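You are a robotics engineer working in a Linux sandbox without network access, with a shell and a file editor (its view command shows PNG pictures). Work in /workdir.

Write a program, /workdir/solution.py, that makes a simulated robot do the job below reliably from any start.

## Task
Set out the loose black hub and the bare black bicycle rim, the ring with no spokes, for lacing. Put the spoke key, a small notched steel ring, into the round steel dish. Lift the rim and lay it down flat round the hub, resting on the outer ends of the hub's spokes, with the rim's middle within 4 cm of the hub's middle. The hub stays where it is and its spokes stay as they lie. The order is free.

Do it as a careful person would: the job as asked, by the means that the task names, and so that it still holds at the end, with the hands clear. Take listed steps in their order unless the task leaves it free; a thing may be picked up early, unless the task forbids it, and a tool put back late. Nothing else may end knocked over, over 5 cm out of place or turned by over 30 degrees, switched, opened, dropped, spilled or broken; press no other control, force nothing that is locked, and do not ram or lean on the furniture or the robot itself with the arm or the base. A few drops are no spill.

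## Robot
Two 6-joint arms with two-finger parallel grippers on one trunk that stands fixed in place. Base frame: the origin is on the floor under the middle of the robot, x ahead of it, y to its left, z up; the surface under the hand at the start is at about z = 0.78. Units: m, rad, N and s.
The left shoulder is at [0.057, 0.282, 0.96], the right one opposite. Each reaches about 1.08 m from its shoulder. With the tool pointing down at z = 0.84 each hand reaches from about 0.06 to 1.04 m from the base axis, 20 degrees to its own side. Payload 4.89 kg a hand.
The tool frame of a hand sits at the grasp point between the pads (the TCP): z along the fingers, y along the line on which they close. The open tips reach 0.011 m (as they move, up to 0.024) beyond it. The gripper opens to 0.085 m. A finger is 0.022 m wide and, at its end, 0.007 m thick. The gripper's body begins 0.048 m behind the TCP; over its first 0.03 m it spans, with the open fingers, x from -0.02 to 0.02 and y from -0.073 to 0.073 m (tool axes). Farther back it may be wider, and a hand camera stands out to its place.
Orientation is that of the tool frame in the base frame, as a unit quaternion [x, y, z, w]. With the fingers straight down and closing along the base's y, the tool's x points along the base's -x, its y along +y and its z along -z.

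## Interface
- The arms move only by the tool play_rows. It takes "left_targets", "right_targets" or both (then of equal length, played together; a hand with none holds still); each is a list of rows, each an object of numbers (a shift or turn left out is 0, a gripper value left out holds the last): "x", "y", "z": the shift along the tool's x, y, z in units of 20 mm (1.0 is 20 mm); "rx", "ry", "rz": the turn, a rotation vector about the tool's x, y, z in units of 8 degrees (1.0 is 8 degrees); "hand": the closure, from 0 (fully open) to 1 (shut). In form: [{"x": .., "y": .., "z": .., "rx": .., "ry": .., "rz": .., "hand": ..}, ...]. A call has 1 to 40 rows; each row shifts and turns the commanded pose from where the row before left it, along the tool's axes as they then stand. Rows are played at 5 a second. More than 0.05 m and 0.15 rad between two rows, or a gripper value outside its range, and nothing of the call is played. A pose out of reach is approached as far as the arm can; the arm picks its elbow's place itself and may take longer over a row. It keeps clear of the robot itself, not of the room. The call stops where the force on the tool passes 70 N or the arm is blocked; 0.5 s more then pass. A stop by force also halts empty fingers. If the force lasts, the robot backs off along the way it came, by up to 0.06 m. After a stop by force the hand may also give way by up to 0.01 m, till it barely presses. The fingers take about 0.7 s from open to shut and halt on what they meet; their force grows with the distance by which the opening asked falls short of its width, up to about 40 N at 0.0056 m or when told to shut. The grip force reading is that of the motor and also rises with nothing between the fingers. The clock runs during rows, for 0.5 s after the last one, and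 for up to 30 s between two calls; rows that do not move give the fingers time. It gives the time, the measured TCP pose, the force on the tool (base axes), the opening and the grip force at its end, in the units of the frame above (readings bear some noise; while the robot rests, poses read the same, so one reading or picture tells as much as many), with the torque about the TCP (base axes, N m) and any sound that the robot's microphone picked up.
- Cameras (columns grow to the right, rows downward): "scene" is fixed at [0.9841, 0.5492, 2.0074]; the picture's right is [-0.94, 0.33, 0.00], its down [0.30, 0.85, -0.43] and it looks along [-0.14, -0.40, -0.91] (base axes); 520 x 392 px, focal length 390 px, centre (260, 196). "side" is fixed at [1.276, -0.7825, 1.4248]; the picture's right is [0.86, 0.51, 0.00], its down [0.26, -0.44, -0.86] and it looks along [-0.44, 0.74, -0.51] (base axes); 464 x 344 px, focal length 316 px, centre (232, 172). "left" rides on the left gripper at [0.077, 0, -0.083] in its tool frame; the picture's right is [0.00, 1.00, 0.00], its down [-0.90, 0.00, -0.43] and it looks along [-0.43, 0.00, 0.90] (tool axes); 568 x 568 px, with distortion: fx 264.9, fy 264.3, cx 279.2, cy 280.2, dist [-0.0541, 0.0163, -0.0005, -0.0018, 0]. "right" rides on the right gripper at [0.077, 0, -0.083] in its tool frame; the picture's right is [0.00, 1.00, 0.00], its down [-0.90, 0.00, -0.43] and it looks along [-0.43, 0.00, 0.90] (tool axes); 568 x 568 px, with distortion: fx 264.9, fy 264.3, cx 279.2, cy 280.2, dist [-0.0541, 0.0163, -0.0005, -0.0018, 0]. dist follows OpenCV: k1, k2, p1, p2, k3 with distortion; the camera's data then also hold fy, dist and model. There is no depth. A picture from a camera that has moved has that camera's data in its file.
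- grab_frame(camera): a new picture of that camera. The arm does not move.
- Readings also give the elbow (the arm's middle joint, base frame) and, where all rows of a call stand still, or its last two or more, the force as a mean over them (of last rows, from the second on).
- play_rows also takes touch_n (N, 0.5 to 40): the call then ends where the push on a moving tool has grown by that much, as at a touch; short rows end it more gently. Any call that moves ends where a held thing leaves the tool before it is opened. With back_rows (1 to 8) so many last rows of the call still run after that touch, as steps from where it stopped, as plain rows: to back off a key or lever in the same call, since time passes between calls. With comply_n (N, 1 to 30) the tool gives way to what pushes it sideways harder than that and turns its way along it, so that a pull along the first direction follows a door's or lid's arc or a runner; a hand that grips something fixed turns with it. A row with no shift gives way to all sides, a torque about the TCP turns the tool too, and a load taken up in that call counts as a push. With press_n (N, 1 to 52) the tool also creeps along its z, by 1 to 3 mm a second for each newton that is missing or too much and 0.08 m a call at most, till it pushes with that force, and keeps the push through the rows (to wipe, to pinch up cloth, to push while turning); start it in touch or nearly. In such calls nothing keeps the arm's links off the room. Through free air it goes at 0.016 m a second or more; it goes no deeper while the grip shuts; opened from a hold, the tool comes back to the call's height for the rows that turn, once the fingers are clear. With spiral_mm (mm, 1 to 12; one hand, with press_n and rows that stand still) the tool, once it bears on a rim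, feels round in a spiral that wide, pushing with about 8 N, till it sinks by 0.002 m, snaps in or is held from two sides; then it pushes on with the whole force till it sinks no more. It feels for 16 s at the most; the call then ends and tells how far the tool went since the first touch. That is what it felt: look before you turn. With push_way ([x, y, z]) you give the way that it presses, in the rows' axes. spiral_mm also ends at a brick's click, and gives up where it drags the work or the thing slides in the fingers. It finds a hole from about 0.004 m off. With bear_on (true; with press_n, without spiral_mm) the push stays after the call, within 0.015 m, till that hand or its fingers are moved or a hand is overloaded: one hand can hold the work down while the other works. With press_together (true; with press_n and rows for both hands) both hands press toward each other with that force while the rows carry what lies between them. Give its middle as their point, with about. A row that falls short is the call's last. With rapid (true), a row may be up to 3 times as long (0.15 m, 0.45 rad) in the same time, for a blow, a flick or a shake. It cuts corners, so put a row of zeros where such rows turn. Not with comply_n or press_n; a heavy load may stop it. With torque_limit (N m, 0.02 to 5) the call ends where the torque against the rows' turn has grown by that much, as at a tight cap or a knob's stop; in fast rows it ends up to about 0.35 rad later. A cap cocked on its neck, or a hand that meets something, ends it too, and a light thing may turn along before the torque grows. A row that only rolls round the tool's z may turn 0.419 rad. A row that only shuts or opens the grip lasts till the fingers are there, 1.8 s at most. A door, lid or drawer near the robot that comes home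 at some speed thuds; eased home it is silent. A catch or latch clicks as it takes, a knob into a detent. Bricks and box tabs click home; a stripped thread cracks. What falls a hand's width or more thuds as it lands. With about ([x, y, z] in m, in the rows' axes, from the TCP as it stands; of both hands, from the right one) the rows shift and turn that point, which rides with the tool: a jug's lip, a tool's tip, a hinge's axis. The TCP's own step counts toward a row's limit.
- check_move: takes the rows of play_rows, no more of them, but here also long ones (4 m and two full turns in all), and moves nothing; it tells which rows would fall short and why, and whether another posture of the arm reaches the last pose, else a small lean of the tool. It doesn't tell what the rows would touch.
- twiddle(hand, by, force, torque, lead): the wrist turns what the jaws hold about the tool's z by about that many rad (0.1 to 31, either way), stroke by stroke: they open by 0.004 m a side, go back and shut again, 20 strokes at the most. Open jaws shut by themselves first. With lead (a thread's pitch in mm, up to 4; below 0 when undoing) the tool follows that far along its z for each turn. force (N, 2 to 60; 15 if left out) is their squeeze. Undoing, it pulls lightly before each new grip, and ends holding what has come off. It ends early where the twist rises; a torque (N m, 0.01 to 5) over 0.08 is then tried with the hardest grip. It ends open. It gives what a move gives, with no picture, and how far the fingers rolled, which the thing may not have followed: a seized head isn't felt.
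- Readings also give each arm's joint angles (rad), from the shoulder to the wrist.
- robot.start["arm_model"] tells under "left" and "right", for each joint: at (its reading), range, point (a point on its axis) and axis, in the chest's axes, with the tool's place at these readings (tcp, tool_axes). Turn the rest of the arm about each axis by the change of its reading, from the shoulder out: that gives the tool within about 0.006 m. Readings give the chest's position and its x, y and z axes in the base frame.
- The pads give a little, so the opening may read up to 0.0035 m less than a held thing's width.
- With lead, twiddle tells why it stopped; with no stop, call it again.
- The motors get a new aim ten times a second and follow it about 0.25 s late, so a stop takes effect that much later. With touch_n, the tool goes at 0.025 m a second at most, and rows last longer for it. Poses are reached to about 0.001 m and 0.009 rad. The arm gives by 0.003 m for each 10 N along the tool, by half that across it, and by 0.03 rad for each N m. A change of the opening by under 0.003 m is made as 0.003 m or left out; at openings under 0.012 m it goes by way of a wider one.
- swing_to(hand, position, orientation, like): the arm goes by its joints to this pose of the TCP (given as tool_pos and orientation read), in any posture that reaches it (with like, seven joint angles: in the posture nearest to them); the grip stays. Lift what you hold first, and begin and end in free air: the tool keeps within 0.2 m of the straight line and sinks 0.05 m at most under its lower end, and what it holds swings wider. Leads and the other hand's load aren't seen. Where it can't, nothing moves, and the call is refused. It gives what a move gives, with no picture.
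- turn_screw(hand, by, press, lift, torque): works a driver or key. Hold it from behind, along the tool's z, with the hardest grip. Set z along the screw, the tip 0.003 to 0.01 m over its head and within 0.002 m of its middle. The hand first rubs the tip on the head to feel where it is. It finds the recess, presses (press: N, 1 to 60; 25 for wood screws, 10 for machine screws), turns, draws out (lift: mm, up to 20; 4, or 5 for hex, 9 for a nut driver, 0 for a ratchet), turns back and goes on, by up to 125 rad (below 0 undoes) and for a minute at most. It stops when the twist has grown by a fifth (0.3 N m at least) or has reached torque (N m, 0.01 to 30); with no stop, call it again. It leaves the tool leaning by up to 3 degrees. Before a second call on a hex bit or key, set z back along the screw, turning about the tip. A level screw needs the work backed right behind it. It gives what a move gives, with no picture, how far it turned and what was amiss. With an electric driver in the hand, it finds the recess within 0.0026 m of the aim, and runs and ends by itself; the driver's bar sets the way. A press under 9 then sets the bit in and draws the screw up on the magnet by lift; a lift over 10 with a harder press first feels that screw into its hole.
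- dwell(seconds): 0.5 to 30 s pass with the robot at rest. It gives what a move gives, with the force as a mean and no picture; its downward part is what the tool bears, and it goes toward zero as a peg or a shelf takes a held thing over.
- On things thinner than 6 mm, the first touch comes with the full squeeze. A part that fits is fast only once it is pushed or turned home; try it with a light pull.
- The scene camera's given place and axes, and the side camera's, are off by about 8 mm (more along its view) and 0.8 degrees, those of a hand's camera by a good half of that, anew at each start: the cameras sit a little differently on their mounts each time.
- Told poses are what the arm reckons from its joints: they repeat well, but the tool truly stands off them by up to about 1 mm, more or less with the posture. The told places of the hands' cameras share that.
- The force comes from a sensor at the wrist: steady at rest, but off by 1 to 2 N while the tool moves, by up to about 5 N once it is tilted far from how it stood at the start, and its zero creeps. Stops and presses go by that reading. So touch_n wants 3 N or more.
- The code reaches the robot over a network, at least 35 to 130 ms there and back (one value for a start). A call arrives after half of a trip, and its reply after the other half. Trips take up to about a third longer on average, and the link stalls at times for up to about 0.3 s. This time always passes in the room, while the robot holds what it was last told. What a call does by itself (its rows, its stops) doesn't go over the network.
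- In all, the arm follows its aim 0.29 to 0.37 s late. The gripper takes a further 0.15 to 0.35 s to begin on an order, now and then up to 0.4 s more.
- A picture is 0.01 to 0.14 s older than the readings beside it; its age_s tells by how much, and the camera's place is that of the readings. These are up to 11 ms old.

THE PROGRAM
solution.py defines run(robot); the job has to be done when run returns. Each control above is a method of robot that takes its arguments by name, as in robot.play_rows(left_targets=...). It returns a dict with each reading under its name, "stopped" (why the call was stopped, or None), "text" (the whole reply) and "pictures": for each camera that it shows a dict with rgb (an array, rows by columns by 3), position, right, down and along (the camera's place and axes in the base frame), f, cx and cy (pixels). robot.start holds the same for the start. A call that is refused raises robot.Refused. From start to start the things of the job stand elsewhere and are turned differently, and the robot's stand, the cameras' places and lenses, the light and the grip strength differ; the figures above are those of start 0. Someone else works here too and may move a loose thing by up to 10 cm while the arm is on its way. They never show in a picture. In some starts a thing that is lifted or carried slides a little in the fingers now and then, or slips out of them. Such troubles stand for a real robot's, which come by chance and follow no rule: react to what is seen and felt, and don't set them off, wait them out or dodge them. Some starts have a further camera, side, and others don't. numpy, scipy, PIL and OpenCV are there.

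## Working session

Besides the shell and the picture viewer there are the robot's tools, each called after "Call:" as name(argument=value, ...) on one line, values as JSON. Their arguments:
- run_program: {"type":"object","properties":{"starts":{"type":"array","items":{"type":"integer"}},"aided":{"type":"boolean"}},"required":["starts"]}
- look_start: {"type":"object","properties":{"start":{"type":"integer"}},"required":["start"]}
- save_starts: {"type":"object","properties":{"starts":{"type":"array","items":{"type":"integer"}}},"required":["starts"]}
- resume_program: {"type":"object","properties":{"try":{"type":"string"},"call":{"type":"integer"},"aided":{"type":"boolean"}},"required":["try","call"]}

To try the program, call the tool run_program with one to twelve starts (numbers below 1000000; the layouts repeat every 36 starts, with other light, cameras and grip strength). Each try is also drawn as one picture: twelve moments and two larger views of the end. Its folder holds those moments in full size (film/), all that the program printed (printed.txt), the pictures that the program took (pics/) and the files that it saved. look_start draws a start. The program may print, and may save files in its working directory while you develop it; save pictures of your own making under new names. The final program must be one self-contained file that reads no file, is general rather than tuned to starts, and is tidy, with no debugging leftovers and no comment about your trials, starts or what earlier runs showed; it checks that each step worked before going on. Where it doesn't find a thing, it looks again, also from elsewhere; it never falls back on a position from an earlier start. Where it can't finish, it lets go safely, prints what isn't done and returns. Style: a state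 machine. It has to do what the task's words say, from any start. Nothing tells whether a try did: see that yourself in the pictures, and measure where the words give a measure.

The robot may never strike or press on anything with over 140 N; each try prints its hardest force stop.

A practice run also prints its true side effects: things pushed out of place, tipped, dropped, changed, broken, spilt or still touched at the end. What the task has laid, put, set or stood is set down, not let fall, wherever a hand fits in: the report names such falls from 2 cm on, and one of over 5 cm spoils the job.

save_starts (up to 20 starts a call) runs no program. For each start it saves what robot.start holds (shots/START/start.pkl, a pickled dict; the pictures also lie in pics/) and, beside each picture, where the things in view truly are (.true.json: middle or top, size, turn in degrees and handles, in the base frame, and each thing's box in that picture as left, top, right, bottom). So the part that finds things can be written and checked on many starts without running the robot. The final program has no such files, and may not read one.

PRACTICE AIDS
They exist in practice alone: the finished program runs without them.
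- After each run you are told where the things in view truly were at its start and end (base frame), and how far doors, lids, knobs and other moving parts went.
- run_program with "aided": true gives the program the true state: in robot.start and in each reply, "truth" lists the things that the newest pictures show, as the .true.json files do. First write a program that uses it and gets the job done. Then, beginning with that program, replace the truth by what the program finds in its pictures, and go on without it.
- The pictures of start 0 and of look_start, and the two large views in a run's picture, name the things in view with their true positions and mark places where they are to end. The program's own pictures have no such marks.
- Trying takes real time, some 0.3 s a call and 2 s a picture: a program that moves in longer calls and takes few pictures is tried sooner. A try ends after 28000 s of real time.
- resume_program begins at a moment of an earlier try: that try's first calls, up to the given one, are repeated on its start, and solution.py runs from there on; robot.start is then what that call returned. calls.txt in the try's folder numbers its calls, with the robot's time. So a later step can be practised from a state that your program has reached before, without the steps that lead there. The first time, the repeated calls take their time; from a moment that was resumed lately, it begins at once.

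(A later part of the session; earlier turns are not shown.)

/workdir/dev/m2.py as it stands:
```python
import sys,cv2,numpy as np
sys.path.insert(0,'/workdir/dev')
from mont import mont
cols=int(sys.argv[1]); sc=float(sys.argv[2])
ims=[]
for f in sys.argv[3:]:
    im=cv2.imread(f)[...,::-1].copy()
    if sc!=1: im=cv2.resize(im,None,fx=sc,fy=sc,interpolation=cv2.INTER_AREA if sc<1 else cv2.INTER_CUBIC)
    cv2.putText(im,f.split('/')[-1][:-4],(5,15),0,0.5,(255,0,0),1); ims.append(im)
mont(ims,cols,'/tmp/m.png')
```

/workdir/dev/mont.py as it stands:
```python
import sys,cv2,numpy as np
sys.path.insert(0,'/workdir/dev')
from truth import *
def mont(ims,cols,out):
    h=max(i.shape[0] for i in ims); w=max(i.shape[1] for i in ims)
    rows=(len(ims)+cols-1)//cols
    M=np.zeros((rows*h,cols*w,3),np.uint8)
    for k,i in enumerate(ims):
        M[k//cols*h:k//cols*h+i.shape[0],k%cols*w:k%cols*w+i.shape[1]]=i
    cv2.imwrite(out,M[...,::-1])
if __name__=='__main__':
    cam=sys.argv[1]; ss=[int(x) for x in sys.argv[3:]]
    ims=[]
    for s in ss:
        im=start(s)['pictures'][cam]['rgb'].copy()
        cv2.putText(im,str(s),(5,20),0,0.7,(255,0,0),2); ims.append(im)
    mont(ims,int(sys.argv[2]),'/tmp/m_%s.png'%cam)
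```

Call:
run_program(starts=[1,2,5], aided=true)

```text
start 1: the program ran to its end; ended at 236 s after 129 calls; force stops 0; side effects: none; picture: runs/007_start1/film.png
truly, at the start (base frame, m): spoke key middle [0.385, -0.066, 0.784], turned 33.0 degrees; steel parts dish middle [0.377, -0.213, 0.801], turned 35.0 degrees; bicycle rim middle [1.046, 0.296, 0.799], turned -87.0 degrees; spoked rear hub middle [0.637, 0.34, 0.812], turned -90.0 degrees; reflector bag middle [0.632, -0.164, 0.811], turned -90.0 degrees; spoke middle [0.546, 0.472, 0.805], turned to 61.4 degrees (shut -132.0, open 132.0); spoke middle [0.622, 0.479, 0.809], turned to 80.2 degrees (shut -132.0, open 132.0); spoke middle [0.559, 0.217, 0.808], turned to -102.4 degrees (shut -132.0, open 132.0); spoke middle [0.653, 0.483, 0.808], turned to 69.9 degrees (shut -132.0, open 132.0); spoke middle [0.619, 0.492, 0.804], turned to 38.1 degrees (shut -132.0, open 132.0); spoke middle [0.561, 0.487, 0.798], turned to 17.8 degrees (shut -132.0, open 132.0); spoke middle [0.622, 0.201, 0.809], turned to -80.5 degrees (shut -132.0, open 132.0); spoke middle [0.569, 0.199, 0.805], turned to -60.9 degrees (shut -132.0, open 132.0); spoke middle [0.653, 0.205, 0.809], turned to -90.7 degrees (shut -132.0, open 132.0); spoke middle [0.616, 0.495, 0.796], turned to -5.2 degrees (shut -132.0, open 132.0); spoke middle [0.611, 0.474, 0.787], turned to -89.2 degrees (shut -132.0, open 132.0)
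truly, at the end (base frame, m): spoke key middle [0.385, -0.066, 0.784], turned 33.0 degrees; steel parts dish middle [0.377, -0.213, 0.801], turned 35.0 degrees; bicycle rim middle [1.058, 0.304, 0.799], turned -84.0 degrees; spoked rear hub middle [0.637, 0.34, 0.812], turned -90.0 degrees; spoke middle [0.559, 0.217, 0.808], turned to -102.4 degrees (shut -132.0, open 132.0); spoke middle [0.569, 0.199, 0.805], turned to -60.9 degrees (shut -132.0, open 132.0); spoke middle [0.579, 0.187, 0.798], turned to -17.8 degrees (shut -132.0, open 132.0); spoke middle [0.59, 0.188, 0.791], turned to 25.7 degrees (shut -132.0, open 132.0); spoke middle [0.602, 0.198, 0.788], turned to 68.6 degrees (shut -132.0, open 132.0); spoke middle [0.622, 0.201, 0.809], turned to -80.5 degrees (shut -132.0, open 132.0); spoke middle [0.611, 0.192, 0.79], turned to 47.8 degrees (shut -132.0, open 132.0); spoke middle [0.618, 0.188, 0.804], turned to -38.4 degrees (shut -132.0, open 132.0); spoke middle [0.614, 0.184, 0.796], turned to 4.9 degrees (shut -132.0, open 132.0); spoke middle [0.546, 0.472, 0.805], turned to 61.4 degrees (shut -132.0, open 132.0); spoke middle [0.653, 0.205, 0.809], turned to -90.7 degrees (shut -132.0, open 132.0); spoke middle [0.656, 0.191, 0.806], turned to -49.1 degrees (shut -132.0, open 132.0)
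truly, parts that move: spoke turns from -132 (shut) to 132 (open) degrees: 61.4 at the start, 61.4 to 61.4 on the way, 61.4 at the end; spoke turns from -132 (shut) to 132 (open) degrees: 80.2 at the start, 80.2 to 80.2 on the way, 80.2 at the end; spoke turns from -132 (shut) to 132 (open) degrees: -102.4 at the start, -102.4 to -102.4 on the way, -102.4 at the end; spoke turns from -132 (shut) to 132 (open) degrees: 69.9 at the start, 69.9 to 69.9 on the way, 69.9 at the end; spoke turns from -132 (shut) to 132 (open) degrees: 38.1 at the start, 38.1 to 38.1 on the way, 38.1 at the end; spoke turns from -132 (shut) to 132 (open) degrees: 17.8 at the start, 17.8 to 17.8 on the way, 17.8 at the end; spoke turns from -132 (shut) to 132 (open) degrees: -80.5 at the start, -80.5 to -80.5 on the way, -80.5 at the end; spoke turns from -132 (shut) to 132 (open) degrees: -60.9 at the start, -60.9 to -60.9 on the way, -60.9 at the end

start 2: the program crashed; ended at 19 s after 17 calls; force stops 0; side effects: spoke key was let fall 4 cm into its place; picture: runs/007_start2/film.png
truly, at the start (base frame, m): spoke key middle [0.432, 0.125, 0.784], turned -32.0 degrees; steel parts dish middle [0.428, -0.28, 0.801], turned -98.0 degrees; bicycle rim middle [1.046, 0.196, 0.799], turned -87.0 degrees; spoked rear hub middle [0.637, 0.24, 0.812], turned -90.0 degrees; reflector bag middle [0.632, -0.264, 0.811], turned -90.0 degrees; spoke middle [0.559, 0.117, 0.808], turned to -102.4 degrees (shut -132.0, open 132.0); green parts bag middle [0.837, -0.23, 0.811], turned -90.0 degrees; spoke middle [0.546, 0.372, 0.805], turned to 61.4 degrees (shut -132.0, open 132.0); spoke middle [0.569, 0.099, 0.805], turned to -60.9 degrees (shut -132.0, open 132.0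); bolt bag middle [0.875, -0.272, 0.835], turned -90.0 degrees; spoke middle [0.622, 0.101, 0.809], turned to -80.5 degrees (shut -132.0, open 132.0); spoke middle [0.561, 0.387, 0.798], turned to 17.8 degrees (shut -132.0, open 132.0); spoke middle [0.579, 0.087, 0.798], turned to -17.8 degrees (shut -132.0, open 132.0); spoke middle [0.622, 0.379, 0.809], turned to 80.2 degrees (shut -132.0, open 132.0); wrapped seat post middle [0.833, -0.311, 0.796], turned -90.0 degrees; spoke middle [0.618, 0.088, 0.804], turned to -38.4 degrees (shut -132.0, open 132.0)
truly, at the end (base frame, m): 
truly, parts that move: spoke turns from -132 (shut) to 132 (open) degrees: -102.4 at the start, -102.4 to -102.4 on the way, -102.4 at the end; spoke turns from -132 (shut) to 132 (open) degrees: 61.4 at the start, 61.4 to 61.4 on the way, 61.4 at the end; spoke turns from -132 (shut) to 132 (open) degrees: -60.9 at the start, -60.9 to -60.9 on the way, -60.9 at the end; spoke turns from -132 (shut) to 132 (open) degrees: -80.5 at the start, -80.5 to -80.5 on the way, -80.5 at the end; spoke turns from -132 (shut) to 132 (open) degrees: 17.8 at the start, 17.8 to 17.8 on the way, 17.8 at the end; spoke turns from -132 (shut) to 132 (open) degrees: -17.8 at the start, -17.8 to -17.8 on the way, -17.8 at the end; spoke turns from -132 (shut) to 132 (open) degrees: 80.2 at the start, 80.2 to 80.2 on the way, 80.2 at the end; spoke turns from -132 (shut) to 132 (open) degrees: -38.4 at the start, -38.4 to -38.4 on the way, -38.4 at the end
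Traceback (most recent call last):
  File "solution.py", line 56, in run
    try: run2(robot)
         ~~~~^^^^^^^
  File "solution.py", line 68, in run2
    t = thing(robot.grab_frame(camera=h), 'spoke key') or thing(robot.grab_frame(camera='scene'), 'spoke key'); k2 = np.array(t['centre'])
                                                                                                                              ~^^^^^^^^^^
TypeError: 'NoneType' object is not subscriptable

start 5: the program crashed; ended at 110 s after 97 calls; force stops 0; side effects: none; picture: runs/007_start5/film.png
truly, at the start (base frame, m): spoke key middle [0.407, 0.118, 0.784], turned 162.0 degrees; steel parts dish middle [0.384, -0.154, 0.801], turned -43.0 degrees; bicycle rim middle [0.996, 0.246, 0.799], turned -87.0 degrees; spoked rear hub middle [0.587, 0.29, 0.812], turned -90.0 degrees; spoke middle [0.572, 0.429, 0.809], turned to 80.2 degrees (shut -132.0, open 132.0); reflector bag middle [0.583, -0.214, 0.811], turned -90.0 degrees; spoke middle [0.603, 0.433, 0.808], turned to 69.9 degrees (shut -132.0, open 132.0); spoke middle [0.569, 0.442, 0.804], turned to 38.1 degrees (shut -132.0, open 132.0); spoke middle [0.496, 0.422, 0.805], turned to 61.4 degrees (shut -132.0, open 132.0); spoke middle [0.607, 0.444, 0.802], turned to 27.3 degrees (shut -132.0, open 132.0); spoke middle [0.511, 0.438, 0.798], turned to 17.8 degrees (shut -132.0, open 132.0); spoke middle [0.566, 0.446, 0.796], turned to -5.2 degrees (shut -132.0, open 132.0); spoke middle [0.564, 0.438, 0.79], turned to -48.1 degrees (shut -132.0, open 132.0); spoke middle [0.531, 0.441, 0.791], turned to -25.9 degrees (shut -132.0, open 132.0); spoke middle [0.61, 0.445, 0.794], turned to -16.0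 degrees (shut -132.0, open 132.0); spoke middle [0.561, 0.424, 0.787], turned to -89.2 degrees (shut -132.0, open 132.0)
truly, at the end (base frame, m): 
truly, parts that move: spoke turns from -132 (shut) to 132 (open) degrees: 80.2 at the start, 80.2 to 80.2 on the way, 80.2 at the end; spoke turns from -132 (shut) to 132 (open) degrees: 69.9 at the start, 69.9 to 69.9 on the way, 69.9 at the end; spoke turns from -132 (shut) to 132 (open) degrees: 38.1 at the start, 38.1 to 38.1 on the way, 38.1 at the end; spoke turns from -132 (shut) to 132 (open) degrees: 61.4 at the start, 61.4 to 61.4 on the way, 61.4 at the end; spoke turns from -132 (shut) to 132 (open) degrees: 27.3 at the start, 27.3 to 27.3 on the way, 27.3 at the end; spoke turns from -132 (shut) to 132 (open) degrees: 17.8 at the start, 17.8 to 17.8 on the way, 17.8 at the end; spoke turns from -132 (shut) to 132 (open) degrees: -5.2 at the start, -5.2 to -5.2 on the way, -5.2 at the end; spoke turns from -132 (shut) to 132 (open) degrees: -48.1 at the start, -48.1 to -48.1 on the way, -48.1 at the end
Traceback (most recent call last):
  File "solution.py", line 56, in run
    try: run2(robot)
         ~~~~^^^^^^^
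  File "solution.py", line 68, in run2
    t = thing(robot.grab_frame(camera=h), 'spoke key') or thing(robot.grab_frame(camera='scene'), 'spoke key'); k2 = np.array(t['centre'])
                                                                                                                              ~^^^^^^^^^^
TypeError: 'NoneType' object is not subscriptable
```

```bash
cd /workdir; for s in 1 2 5; do echo == $s; cut -c1-150 runs/007_start$s/log.txt | sed 's/: the force on the tool changed.*/ touch/'; done
```

```text
== 1
lean 0 pitch 0 o 0.0134 g 37.6 0: r 0.05 t -0.21 Fz -4.3 | 2: r -0.32 t -0.34 Fz -3.3 | 4: r -0.30 t -0.27 Fz -3.8 | 8: r -0.48 t -0.08 Fz -3.8
lean 20 pitch 0 o 0.0131 g 37.6 0: r -0.02 t 0.00 Fz -4.3 | 2: r -0.58 t -0.13 Fz -4.1 | 4: r -0.57 t -0.12 Fz -3.8 | 8: r -0.58 t -0.34 Fz -3.0
lean 32 pitch 0 o 0.0128 g 37.7 0: r -0.01 t -0.27 Fz -3.7 | 2: r -0.43 t -0.56 Fz -3.0 | 4: r -0.39 t -0.56 Fz -2.8 | 8: r -0.33 t -0.55 Fz -2.5
lean 45 pitch 0 o 0.0134 g 37.3 0: r 0.04 t -0.21 Fz -3.7 | 2: r -0.21 t -0.50 Fz -3.8 | 4: r -0.10 t -0.46 Fz -3.5 | 8: r -0.17 t -0.42 Fz -3.1
lean 32 pitch 10 o 0.0128 g 37.5 0: r 0.05 t 0.10 Fz -4.7 | 2: r -0.38 t -0.22 Fz -3.8 | 4: r -0.32 t -0.08 Fz -3.8 | 8: r -0.35 t -0.22 Fz -2.8
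lean 32 pitch 20 o 0.0128 g 37.6 0: r 0.00 t 0.18 Fz -4.8 | 2: r -0.42 t -0.21 Fz -3.8 | 4: r -0.47 t -0.09 Fz -3.7 | 8: r -0.53 t -0.32 Fz -3.6
lean 0 pitch 10 o 0.0125 g 38.0 0: r -0.00 t 0.05 Fz -4.7 | 2: r -0.32 t 0.07 Fz -4.0 | 4: r -0.31 t -0.06 Fz -4.1 | 8: r -0.39 t -0.05 Fz -4.0
lean 0 pitch 20 o 0.0125 g 37.4 0: r 0.03 t 0.08 Fz -4.8 | 2: r -0.34 t -0.00 Fz -4.0 | 4: r -0.36 t -0.09 Fz -3.6 | 8: r -0.45 t -0.10 Fz -3.2
{'name': 'bicycle rim', 'centre': [1.058, 0.304, 0.799], 'size': [0.574, 0.574, 0.03], 'yaw': -84.0, 'tilt': 0, 'foot_top_z': [0.784, 0.814]}
free t 165.8
   l [0.9757 0.5763 0.8716] err [-0.0005  0.0005 -0.0004] F [1.1, 3.4, -1.5] T [-0.35, -0.09, -0.29] o 0.0448 g 0.0 q 1.197 2.894
STOP stopped in row 26 (left hand) touch
x probe 0.872 t 171.5
   l [1.0695 0.5742 0.8722] err [0. 0. 0.] F [2.0, 1.0, -1.8] T [-0.18, -0.05, -0.24] o 0.0445 g 0.1 q 0.696 2.937
STOP stopped in row 18 (left hand) touch
y probe t 177.5
   l [1.016  0.6345 0.8714] err [0. 0. 0.] F [1.6, 3.1, -1.6] T [-0.31, -0.05, -0.27] o 0.0448 g 0.0 q 0.946 2.848
free t 180.2
   l [0.9766 0.5759 0.9102] err [0.0004 0.0001 0.0002] F [1.8, 3.0, -2.2] T [-0.31, -0.08, -0.27] o 0.0448 g 0.0 q 1.183 2.899
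STOP stopped in row 25 (left hand) touch
x probe 0.910 t 185.8
   l [1.0666 0.5756 0.9104] err [0. 0. 0.] F [2.7, 1.4, -1.0] T [-0.13, 0.04, -0.28] o 0.0448 g 0.1 q 0.7 2.923
STOP stopped in row 10 (left hand) touch
y probe t 190.1
   l [1.0147 0.6032 0.9092] err [0. 0. 0.] F [-1.2, 2.3, -2.2] T [-0.31, -0.14, -0.11] o 0.0445 g 0.1 q 0.983 2.89
free t 193.0
   l [0.9756 0.5757 0.8401] err [-0.0006 -0.0001  0.0001] F [1.2, 3.3, -1.1] T [-0.33, -0.03, -0.27] o 0.0448 g 0.1 q 1.197 2.894
STOP stopped in row 31 (left hand) touch
x probe 0.840 t 199.9
   l [1.0908 0.5755 0.8401] err [0. 0. 0.] F [1.6, 2.4, -2.1] T [-0.3, -0.08, -0.26] o 0.0445 g 0.2 q 0.515 2.936
STOP stopped in row 16 (left hand) touch
y probe t 205.6
   l [1.0162 0.6285 0.84  ] err [0. 0. 0.] F [0.8, 1.7, -1.5] T [-0.12, -0.11, -0.3] o 0.0448 g 0.0 q 0.953 2.859
STOP stopped in row 21 (left hand) touch
camlow 35 t 220.2
   l [0.4993 0.2993 0.8057] err [0. 0. 0.] F [1.2, 2.9, -0.1] T [-0.32, -0.01, -0.19] o 0.0195 g 0.1 q 2.621 -0.033
STOP stopped in row 21 (left hand) touch
camlow 45 t 227.4
   l [0.5003 0.3003 0.8043] err [0. 0. 0.] F [1.6, 3.9, -0.8] T [-0.39, -0.04, -0.34] o 0.0195 g 0.2 q 2.655 -0.035
STOP stopped in row 22 (left hand) touch
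camlow 55 t 234.7
   l [0.5    0.2999 0.8023] err [0. 0. 0.] F [1.6, 3.7, -1.3] T [-0.31, -0.14, -0.39] o 0.0195 g 0.0 q 2.644 -0.03
== 2
key [0.432 0.125 0.784] -32.0 0 z 0.8035 open 0.0415 0.0401 0.8 [0.433, 0.129, 0.806] 14.8
     ([0.434, 0.132, 0.795], 158) [0.4325, 0.1251, 0.8631] 0.0401
== 5
key [0.407 0.118 0.784] 162.0 0 z 0.8043 open 0.042 0.042 40.1 [0.407, 0.118, 0.843] 13.3
     ([0.408, 0.118, 0.842], 1) [0.4072, 0.1182, 0.8619] 0.042
key [0.408 0.118 0.784] 162.0 0 z 0.8048 open 0.042 0.042 40.9 [0.407, 0.118, 0.841] 32.0
STOP stopped in row 5 (right hand): the held thing left the tool; the commanded pose is now the measured one
     ([0.406, 0.097, 0.79], 3) [0.407, 0.1182, 0.8627] 0.0308
key [0.404 0.098 0.784] 160.0 0 z 0.805 open 0.042 0.042 40.6 [0.405, 0.098, 0.842] 48.4
     ([0.407, 0.118, 0.842], 0) [0.4067, 0.118, 0.8624] 0.042
key [0.408 0.118 0.784] 159.0 0 z 0.8044 open 0.042 0.042 40.2 [0.407, 0.118, 0.843] 66.7
     ([0.406, 0.119, 0.842], 0) [0.4067, 0.1186, 0.862] 0.042
STOP stopped in row 4 (right hand): the held thing left the tool; the commanded pose is now the measured one
key [0.408 0.115 0.784] 159.0 0 z 0.8044 open 0.042 0.042 40.5 [0.409, 0.115, 0.842] 84.7
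     ([0.407, 0.118, 0.842], 0) [0.4067, 0.1181, 0.8623] 0.042
key [0.408 0.118 0.784] 158.0 0 z 0.8042 open 0.042 0.042 40.5 [0.408, 0.117, 0.842] 103.7
STOP stopped in row 4 (right hand): the held thing left the tool; the commanded pose is now the measured one
     ([0.434, 0.039, 0.785], 179) [0.4064, -0.001, 0.862] 0.0228
```

```bash
cd /workdir
cd runs; python3 /workdir/dev/m2.py 4 0.8 $(ls 007_start2/pics/*.png | tail -4) $(ls 007_start5/pics/*.png | tail -4); tail -3 007_start2/calls.txt
```

```text
15 18.9 s play_rows
16 18.9 s grab_frame
17 19.0 s grab_frame
```

View /tmp/m.png

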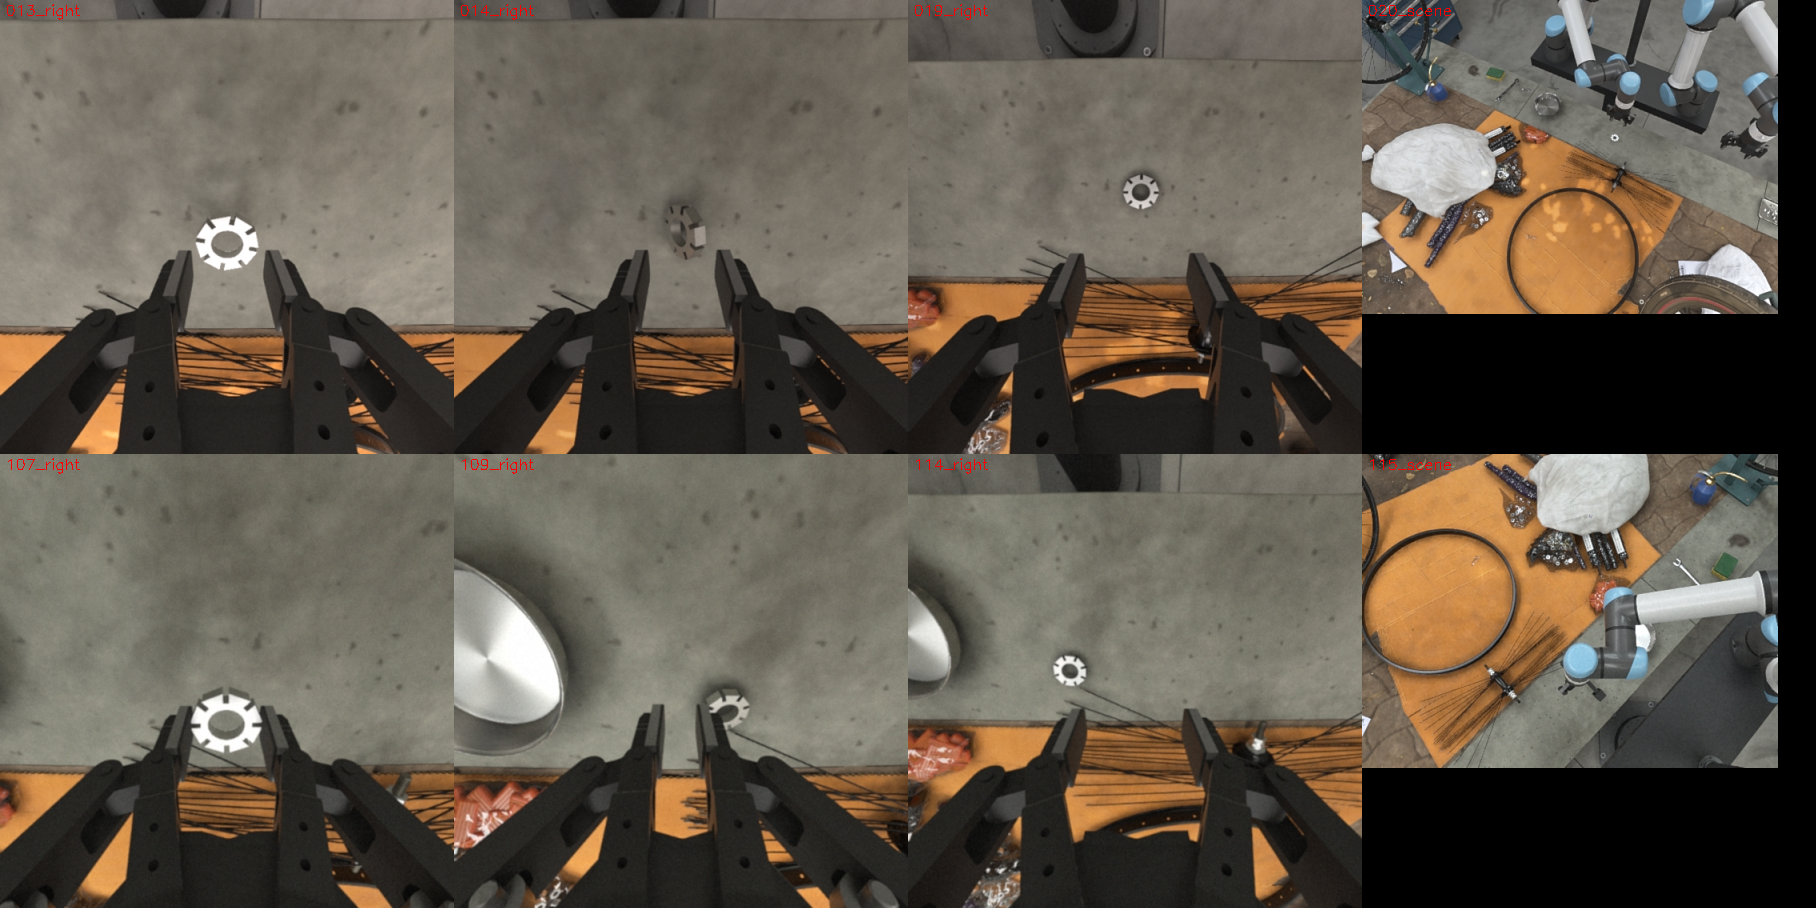

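```bash
cd /workdir && ls -la && ls dev runs && cat dev/base2.py dev/ik.py dev/truth.py dev/m2.py
```

```text
total 40
drwxr-xr-x  7 agent agent 4096 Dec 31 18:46 .
drwxr-xr-x 22 root  root  4096 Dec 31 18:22 ..
drwxr-xr-x  2 agent agent 4096 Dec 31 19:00 dev
drwxr-xr-x  2 agent agent 4096 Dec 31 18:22 pics
drwxr-xr-x 14 agent agent 4096 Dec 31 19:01 runs
drwxr-xr-x 38 agent agent 4096 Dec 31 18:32 shots
-rw-r--r--  1 agent agent 7171 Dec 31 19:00 solution.py
drwxr-xr-x  3 agent agent 4096 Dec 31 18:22 start0
dev:
base.py
base2.py
chk.py
ik.py
ik2.py
m2.py
mont.py
truth.py

runs:
003_start0
004_start13
005_start1
005_start12
005_start15
005_start2
005_start20
005_start5
006_start1
007_start1
007_start2
007_start5
import numpy as np, cv2, pickle
from scipy.spatial.transform import Rotation as Rot
np.set_printoptions(precision=4, suppress=True, linewidth=160)
def down(yaw):
    return Rot.from_euler('z', yaw).as_matrix() @ np.diag([-1., 1., -1.])
def rod(a, t): return Rot.from_rotvec(np.array(a) * t).as_matrix()
def clos(w): return float(np.clip(1 - w / 0.085, 0, 1))
def gpose(c,th,lean,cam,pitch=0,z=0.812):
    rad=np.array([-np.cos(th),np.sin(th),0]); tan=np.array([np.sin(th),np.cos(th),0])
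    x=cam*tan; zz=np.array([0,0,-1.]); R=np.c_[x,np.cross(zz,x),zz]
    R=rod(np.cross(zz,tan),lean)@R
    R=rod(np.cross(zz,-rad),pitch)@R
    return np.r_[c[:2],z]+0.28*rad,R
class B:
    def __init__(s, robot):
        s.r = robot; s.last = robot.start
        s.cmd = {h: s.pose(h) for h in ('left', 'right')}
    def pose(s, h):
        return np.array(s.last[h + '_tool_pos']), Rot.from_quat(s.last[h + '_orientation']).as_matrix()
    def rows(s, p0, R0, p1, R1, n, hand=None):
        rv = Rot.from_matrix(R0.T @ R1).as_rotvec() / n
        out = []; R = R0.copy()
        for i in range(n):
            d = R.T @ (p1 - p0) / n / 0.02; a = np.degrees(rv) / 8
            row = dict(x=d[0], y=d[1], z=d[2], rx=a[0], ry=a[1], rz=a[2])
            if hand is not None: row['hand'] = hand
            out.append({k: float(v) for k, v in row.items()}); R = R @ Rot.from_rotvec(rv).as_matrix()
        return out
    def go(s, T, step=0.04, hand=None, still=0, sync=True, **kw):
        n = 1; T = {h: (np.array(p, float), s.cmd[h][1] if R is None else R) for h, (p, R) in T.items()}
        for h, (p, R) in T.items():
            if sync: s.cmd[h] = s.pose(h)
            p0, R0 = s.cmd[h]
            n = int(max(n, np.ceil(np.linalg.norm(p - p0) / step), np.ceil(Rot.from_matrix(R0.T @ R).magnitude() / 0.13)))
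        n = min(n, 40 - still)
        s.last = s.r.play_rows(**{h + '_targets': s.rows(*s.cmd[h], *T[h], n, hand) + [{}] * still for h in T}, **kw)
        for h in T: s.cmd[h] = s.pose(h) if s.last['stopped'] else T[h]
        if s.last['stopped']: print('STOP', s.last['stopped'])
    def shift(s, hs, d, **kw): s.go({h: (s.cmd[h][0] + d, None) for h in hs}, sync=False, **kw)
    def grip(s, hs, c):
        s.last = s.r.play_rows(**{h + '_targets': [{'hand': c}, {}, {}] for h in hs}); return s.last
    def show(s, tag='', hs=('left', 'right')):
        l = s.last; print(tag, 't', l['time_s'])
        for h in hs:
            p, R = s.pose(h)
            print('  ', h[0], p, 'err', (p - s.cmd[h][0]).round(4), 'F', l[h + '_ft_force'], 'T', l[h + '_torque'], 'o', l[h + '_opening'], 'g', l[h + '_grasp_force'], 'q', l[h + '_joint angles'][3], l[h + '_joint angles'][6])
    def rim(s, cam='scene'):
        t = thing(s.r.grab_frame(camera=cam), 'bicycle rim')
        if t: print('      rim', t['centre'], 'yaw', t['yaw'], 'tilt', t['tilt'], t['foot_top_z'])
def thing(rep, name):
    for t in rep.get('truth', []):
        if t['name'] == name: return t
import sys; sys.path.insert(0,'/workdir/dev')
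from truth import *
import numpy as np
from scipy.spatial.transform import Rotation as Rot
np.set_printoptions(precision=3, suppress=True, linewidth=160)
J=[0,1,3,4,5,6]
def rod(a,t):
    K=np.array([[0,-a[2],a[1]],[a[2],0,-a[0]],[-a[1],a[0],0]]); return np.eye(3)+np.sin(t)*K+(1-np.cos(t))*K@K
class Kin:
    def __init__(s,st,h):
        m=st['arm_model'][h]; c=np.array(st['chest position'])
        s.q0=np.array(m['at'])[J]; s.P=np.array(m['point'])[J]+c; A=np.array(m['axis'])[J]; s.A=A/np.linalg.norm(A,axis=1)[:,None]
        s.tcp=np.array(m['tcp'])+c; s.R=np.array(m['tool_axes']).T; s.rng=np.array(m['range'])[J]
    def fk(s,q):
        R=np.eye(3); t=np.zeros(3); P=[];A=[]
        for i in range(6):
            P.append(R@s.P[i]+t); A.append(R@s.A[i])
            Q=rod(s.A[i],q[i]-s.q0[i]); t=t+R@(s.P[i]-Q@s.P[i]); R=R@Q
        return R@s.tcp+t,R@s.R,np.array(P),np.array(A)
    def ik(s,p,R,q=None,it=60):
        q=s.q0.copy() if q is None else q.copy()
        for k in range(it):
            t,Q,P,A=s.fk(q); e=np.r_[p-t,0.3*Rot.from_matrix(R@Q.T).as_rotvec()]
            if np.linalg.norm(e)<2e-4: return q
            Jm=np.vstack([np.cross(A,t-P).T,0.3*A.T])
            d=Jm.T@np.linalg.solve(Jm@Jm.T+1e-4*np.eye(6),e); d*=min(1,0.4/np.abs(d).max()); q+=d
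            q[2]=max(q[2],0.03)
        return None
def gpose(c,th,lean,cam,pitch=0,z=0.812):
    rad=np.array([-np.cos(th),np.sin(th),0]); tan=np.array([np.sin(th),np.cos(th),0])
    x=cam*tan; zz=np.array([0,0,-1.]); R=np.c_[x,np.cross(zz,x),zz]
    R=rod(np.cross(zz,tan),lean)@R
    R=rod(np.cross(zz,-rad),pitch)@R
    return np.r_[c,z]+0.28*rad,R
if __name__=='__main__':
    st=start(0)
    for c in [(1.096,0.296),(1.096,0.196),(1.046,0.296),(0.996,0.246)]:
        print('centre',c)
        for h,sg,ths in(('left',1,range(50,111,10)),('right',-1,range(0,101,10))):
            K=Kin(st,h)
            for pitch in ([0] if h=='left' else [0,10]):
              for th in ths:
                o=[]
                for lean in [-45,-30,0,15,30,45,55]:
                    p,R=gpose(np.array(c),sg*np.radians(th),sg*np.radians(lean),-sg,np.radians(pitch))
                    q=K.ik(p,R)
                    o.append('   -      ' if q is None else '%.2f/%5.2f'%(q[2],q[5]))
                print(h,pitch,'%3d'%th,' | '.join(o))
import json,glob,pickle,os
import numpy as np
def truth(s):
    T={}; sp=[]
    for f in sorted(glob.glob(f'/workdir/shots/{s}/pics/*.true.json')):
        for t in json.load(open(f))['things']:
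            if t['name']=='spoke':
                if not any(x['pivot']==t['pivot'] for x in sp): sp.append(t)
            else: T[t['name']]=t
    T['spokes']=sp
    return T
def start(s): return pickle.load(open(f'/workdir/shots/{s}/start.pkl','rb'))
def starts(): return sorted(int(x) for x in os.listdir('/workdir/shots'))
if __name__=='__main__':
    for s in starts():
        T=truth(s); d=start(s)
        print(s, list(d['pictures']), 'L',d['left_tool_pos'],'R',d['right_tool_pos'],'chest',d['chest position'])
        for k,t in T.items():
            if k!='spokes': print('    ',k,t['centre'],t['size'],t['yaw'],t['tilt'],t['foot_top_z'])
import sys,cv2,numpy as np
sys.path.insert(0,'/workdir/dev')
from mont import mont
cols=int(sys.argv[1]); sc=float(sys.argv[2])
ims=[]
for f in sys.argv[3:]:
    im=cv2.imread(f)[...,::-1].copy()
    if sc!=1: im=cv2.resize(im,None,fx=sc,fy=sc,interpolation=cv2.INTER_AREA if sc<1 else cv2.INTER_CUBIC)
    cv2.putText(im,f.split('/')[-1][:-4],(5,15),0,0.5,(255,0,0),1); ims.append(im)
mont(ims,cols,'/tmp/m.png')
```

```bash
cd /workdir && cat solution.py && ls runs/* | head -100
```

```text
import numpy as np, cv2, pickle
from scipy.spatial.transform import Rotation as Rot
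np.set_printoptions(precision=4, suppress=True, linewidth=160)
def down(yaw):
    return Rot.from_euler('z', yaw).as_matrix() @ np.diag([-1., 1., -1.])
def rod(a, t): return Rot.from_rotvec(np.array(a) * t).as_matrix()
def clos(w): return float(np.clip(1 - w / 0.085, 0, 1))
def gpose(c,th,lean,cam,pitch=0,z=0.812):
    rad=np.array([-np.cos(th),np.sin(th),0]); tan=np.array([np.sin(th),np.cos(th),0])
    x=cam*tan; zz=np.array([0,0,-1.]); R=np.c_[x,np.cross(zz,x),zz]
    R=rod(np.cross(zz,tan),lean)@R
    R=rod(np.cross(zz,-rad),pitch)@R
    return np.r_[c[:2],z]+0.28*rad,R
class B:
    def __init__(s, robot):
        s.r = robot; s.last = robot.start
        s.cmd = {h: s.pose(h) for h in ('left', 'right')}
    def pose(s, h):
        return np.array(s.last[h + '_tool_pos']), Rot.from_quat(s.last[h + '_orientation']).as_matrix()
    def rows(s, p0, R0, p1, R1, n, hand=None):
        rv = Rot.from_matrix(R0.T @ R1).as_rotvec() / n
        out = []; R = R0.copy()
        for i in range(n):
            d = R.T @ (p1 - p0) / n / 0.02; a = np.degrees(rv) / 8
            row = dict(x=d[0], y=d[1], z=d[2], rx=a[0], ry=a[1], rz=a[2])
            if hand is not None: row['hand'] = hand
            out.append({k: float(v) for k, v in row.items()}); R = R @ Rot.from_rotvec(rv).as_matrix()
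        return out
    def go(s, T, step=0.04, hand=None, still=0, sync=True, **kw):
        n = 1; T = {h: (np.array(p, float), s.cmd[h][1] if R is None else R) for h, (p, R) in T.items()}
        for h, (p, R) in T.items():
            if sync: s.cmd[h] = s.pose(h)
            p0, R0 = s.cmd[h]
            n = int(max(n, np.ceil(np.linalg.norm(p - p0) / step), np.ceil(Rot.from_matrix(R0.T @ R).magnitude() / 0.13)))
        n = min(n, 40 - still)
        s.last = s.r.play_rows(**{h + '_targets': s.rows(*s.cmd[h], *T[h], n, hand) + [{}] * still for h in T}, **kw)
        for h in T: s.cmd[h] = s.pose(h) if s.last['stopped'] else T[h]
        if s.last['stopped']: print('STOP', s.last['stopped'])
    def shift(s, hs, d, **kw): s.go({h: (s.cmd[h][0] + d, None) for h in hs}, sync=False, **kw)
    def grip(s, hs, c):
        s.last = s.r.play_rows(**{h + '_targets': [{'hand': c}, {}, {}] for h in hs}); return s.last
    def show(s, tag='', hs=('left', 'right')):
        l = s.last; print(tag, 't', l['time_s'])
        for h in hs:
            p, R = s.pose(h)
            print('  ', h[0], p, 'err', (p - s.cmd[h][0]).round(4), 'F', l[h + '_ft_force'], 'T', l[h + '_torque'], 'o', l[h + '_opening'], 'g', l[h + '_grasp_force'], 'q', l[h + '_joint angles'][3], l[h + '_joint angles'][6])
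    def rim(s, cam='scene'):
        t = thing(s.r.grab_frame(camera=cam), 'bicycle rim')
        if t: print('      rim', t['centre'], 'yaw', t['yaw'], 'tilt', t['tilt'], t['foot_top_z'])
def thing(rep, name):
    for t in rep.get('truth', []):
        if t['name'] == name: return t
import sys
def run(robot):
    sys.stdout = open('log.txt', 'w')
    try: run2(robot)
    finally: sys.stdout.close(); sys.stdout = sys.__stdout__
def run2(robot):
    b = B(robot); r = np.radians; h = 'right'
    rim = np.array(thing(robot.start, 'bicycle rim')['centre']); key = np.array(thing(robot.start, 'spoke key')['centre'])
    b.go({'left': ([0.45, 0.6, 1.1], down(0))})
    if rim[1] < 0.27:
      home = key.copy()
      for i in range(12):
        z = 0.8045
        b.go({h: ([key[0], key[1], 0.95], down(0))}, hand=clos(0.058))
        for zz in (0.86, z, z):
            t = thing(robot.grab_frame(camera=h), 'spoke key') or thing(robot.grab_frame(camera='scene'), 'spoke key'); k2 = np.array(t['centre'])
            if np.linalg.norm(k2 - key) > 0.004 and b.last[h + '_tool_pos'][2] < 0.85:
                print('moved', k2); b.shift([h], np.array([0, 0, 0.05])); b.go({h: ([k2[0], k2[1], 0.86], None)})
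            key = k2
            b.go({h: ([key[0], key[1], zz], None)}, step=0.01)
        b.grip([h], 1.0); o = b.last[h + '_opening']; zz = b.last[h + '_tool_pos'][2]
        b.go({h: ([key[0], key[1], 0.862], None)}, step=0.02)
        t2 = thing(robot.grab_frame(camera=h), 'spoke key')
        print('key', key, t['yaw'], t['tilt'], 'z', zz, 'open', o, b.last[h + '_opening'], b.last[h + '_grasp_force'], t2 and t2['centre'], b.last['time_s'])
        for tgt in ([home[0], home[1] - 0.12, 0.862], [home[0], home[1], 0.862]):
            if b.last[h + '_grasp_force'] > 10: b.go({h: (tgt, None)}, step=0.03)
        t2 = thing(robot.grab_frame(camera=h), 'spoke key'); print('    ', t2 and (t2['centre'], t2['tilt']), b.last[h + '_tool_pos'], b.last[h + '_opening'])
        if b.last[h + '_grasp_force'] > 10: b.go({h: ([home[0], home[1], z], None)}, step=0.01); key = home.copy()
        b.grip([h], clos(0.058)); b.shift([h], np.array([0, 0, 0.05]))
      return
    b.go({h: ([0.45, -0.3, 1.1], down(0))})
    h = 'left'
    b.go({h: ([0.7, 0.4, 1.0], down(r(-90)))}, hand=clos(0.045))
    for lean, pitch, z in ((0, 0, .811), (20, 0, .813), (32, 0, .813), (45, 0, .812), (32, 10, .815), (32, 20, .817), (0, 10, .814), (0, 20, .816)):
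        t = thing(robot.grab_frame(camera='scene'), 'bicycle rim'); rim = np.array(t['centre'])
        p, R = gpose(rim, r(35), r(lean), 1, r(pitch), z)
        b.go({h: (p + [0, 0, 0.06], R)}); b.go({h: (p, R)}, step=0.01, still=3); T0 = np.array(b.last['left_torque']); F0 = np.array(b.last['left_ft_force'])
        b.grip([h], 1.0); b.shift([h], np.array([0, 0, 0.005]), still=3)
        rad = np.array([-np.cos(r(35)), np.sin(r(35)), 0]); tan = np.array([np.sin(r(35)), np.cos(r(35)), 0]); out = []
        for a in (0, 2, 4, 8):
            b.go({h: (b.cmd[h][0], rod(rad, r(a)) @ R)}, still=3, sync=False); T = np.array(b.last['left_torque']) - T0
            out.append('%d: r %.2f t %.2f Fz %.1f' % (a, T @ rad, T @ tan, b.last['left_ft_force'][2] - F0[2]))
        print('lean', lean, 'pitch', pitch, 'o', b.last['left_opening'], 'g', b.last['left_grasp_force'], ' | '.join(out))
        b.go({h: (p, R)}); b.grip([h], clos(0.045)); b.shift([h], np.array([0, 0, 0.06]))
    t = thing(robot.grab_frame(camera='scene'), 'bicycle rim'); print(t)
    rim = np.array([1.046, 0.296, 0.8])
    b.go({h: ([0.7, 0.5, 1.0], down(0))}); b.go({h: ([0.7, 0.5, 1.0], down(r(90)))})
    b.go({h: ([0.8, 0.55, 1.0], rod([0,1,0], -0.5) @ down(r(165)))})
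    for z in (0.872, 0.91, 0.84):
        p, R = gpose(rim, r(88), r(45), 1, 0, z)
        b.go({h: (p + [-0.06, 0, 0], R)}, still=3); b.show('free', [h])
        b.go({h: (p + [0.07, 0, 0], R)}, step=0.004, touch_n=6); b.show('x probe %.3f' % z, [h])
        b.go({h: (p + [-0.02, 0, 0], R)}, still=3)
        b.go({h: (p + [-0.02, 0.07, 0], R)}, step=0.004, touch_n=6); b.show('y probe', [h])
        b.go({h: (p + [-0.06, 0, 0], R)})
    b.go({h: ([0.6, 0.55, 1.0], down(r(90)))}); b.go({h: ([0.45, 0.3, 0.95], down(0))}, hand=clos(0.02))
    for lean in (35, 45, 55):
        R = rod([0, 1, 0], -r(lean)) @ down(0)
        b.go({h: ([0.5, 0.3, 0.86], R)}); b.go({h: ([0.5, 0.3, 0.79], R)}, step=0.003, touch_n=4); b.show('camlow %d' % lean, [h]); b.shift([h], np.array([0, 0, 0.05]))
runs/003_start0:
calls.txt
film
film.png
pics
printed.txt
solution.py

runs/004_start13:
calls.txt
film
film.png
pics
printed.txt
solution.py

runs/005_start1:
calls.txt
film
film.png
log.txt
pics
printed.txt
solution.py

runs/005_start12:
calls.txt
film
film.png
frames.pkl
log.txt
pics
printed.txt
solution.py

runs/005_start15:
calls.txt
film
film.png
frames.pkl
log.txt
pics
printed.txt
solution.py

runs/005_start2:
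calls.txt
film
film.png
log.txt
pics
printed.txt
solution.py

runs/005_start20:
calls.txt
film
film.png
log.txt
pics
printed.txt
solution.py

runs/005_start5:
calls.txt
film
film.png
log.txt
pics
printed.txt
solution.py

runs/006_start1:
calls.txt
film
film.png
log.txt
pics
printed.txt
solution.py

runs/007_start1:
calls.txt
film
film.png
log.txt
pics
printed.txt
solution.py

runs/007_start2:
calls.txt
film
film.png
log.txt
pics
printed.txt
solution.py

runs/007_start5:
```

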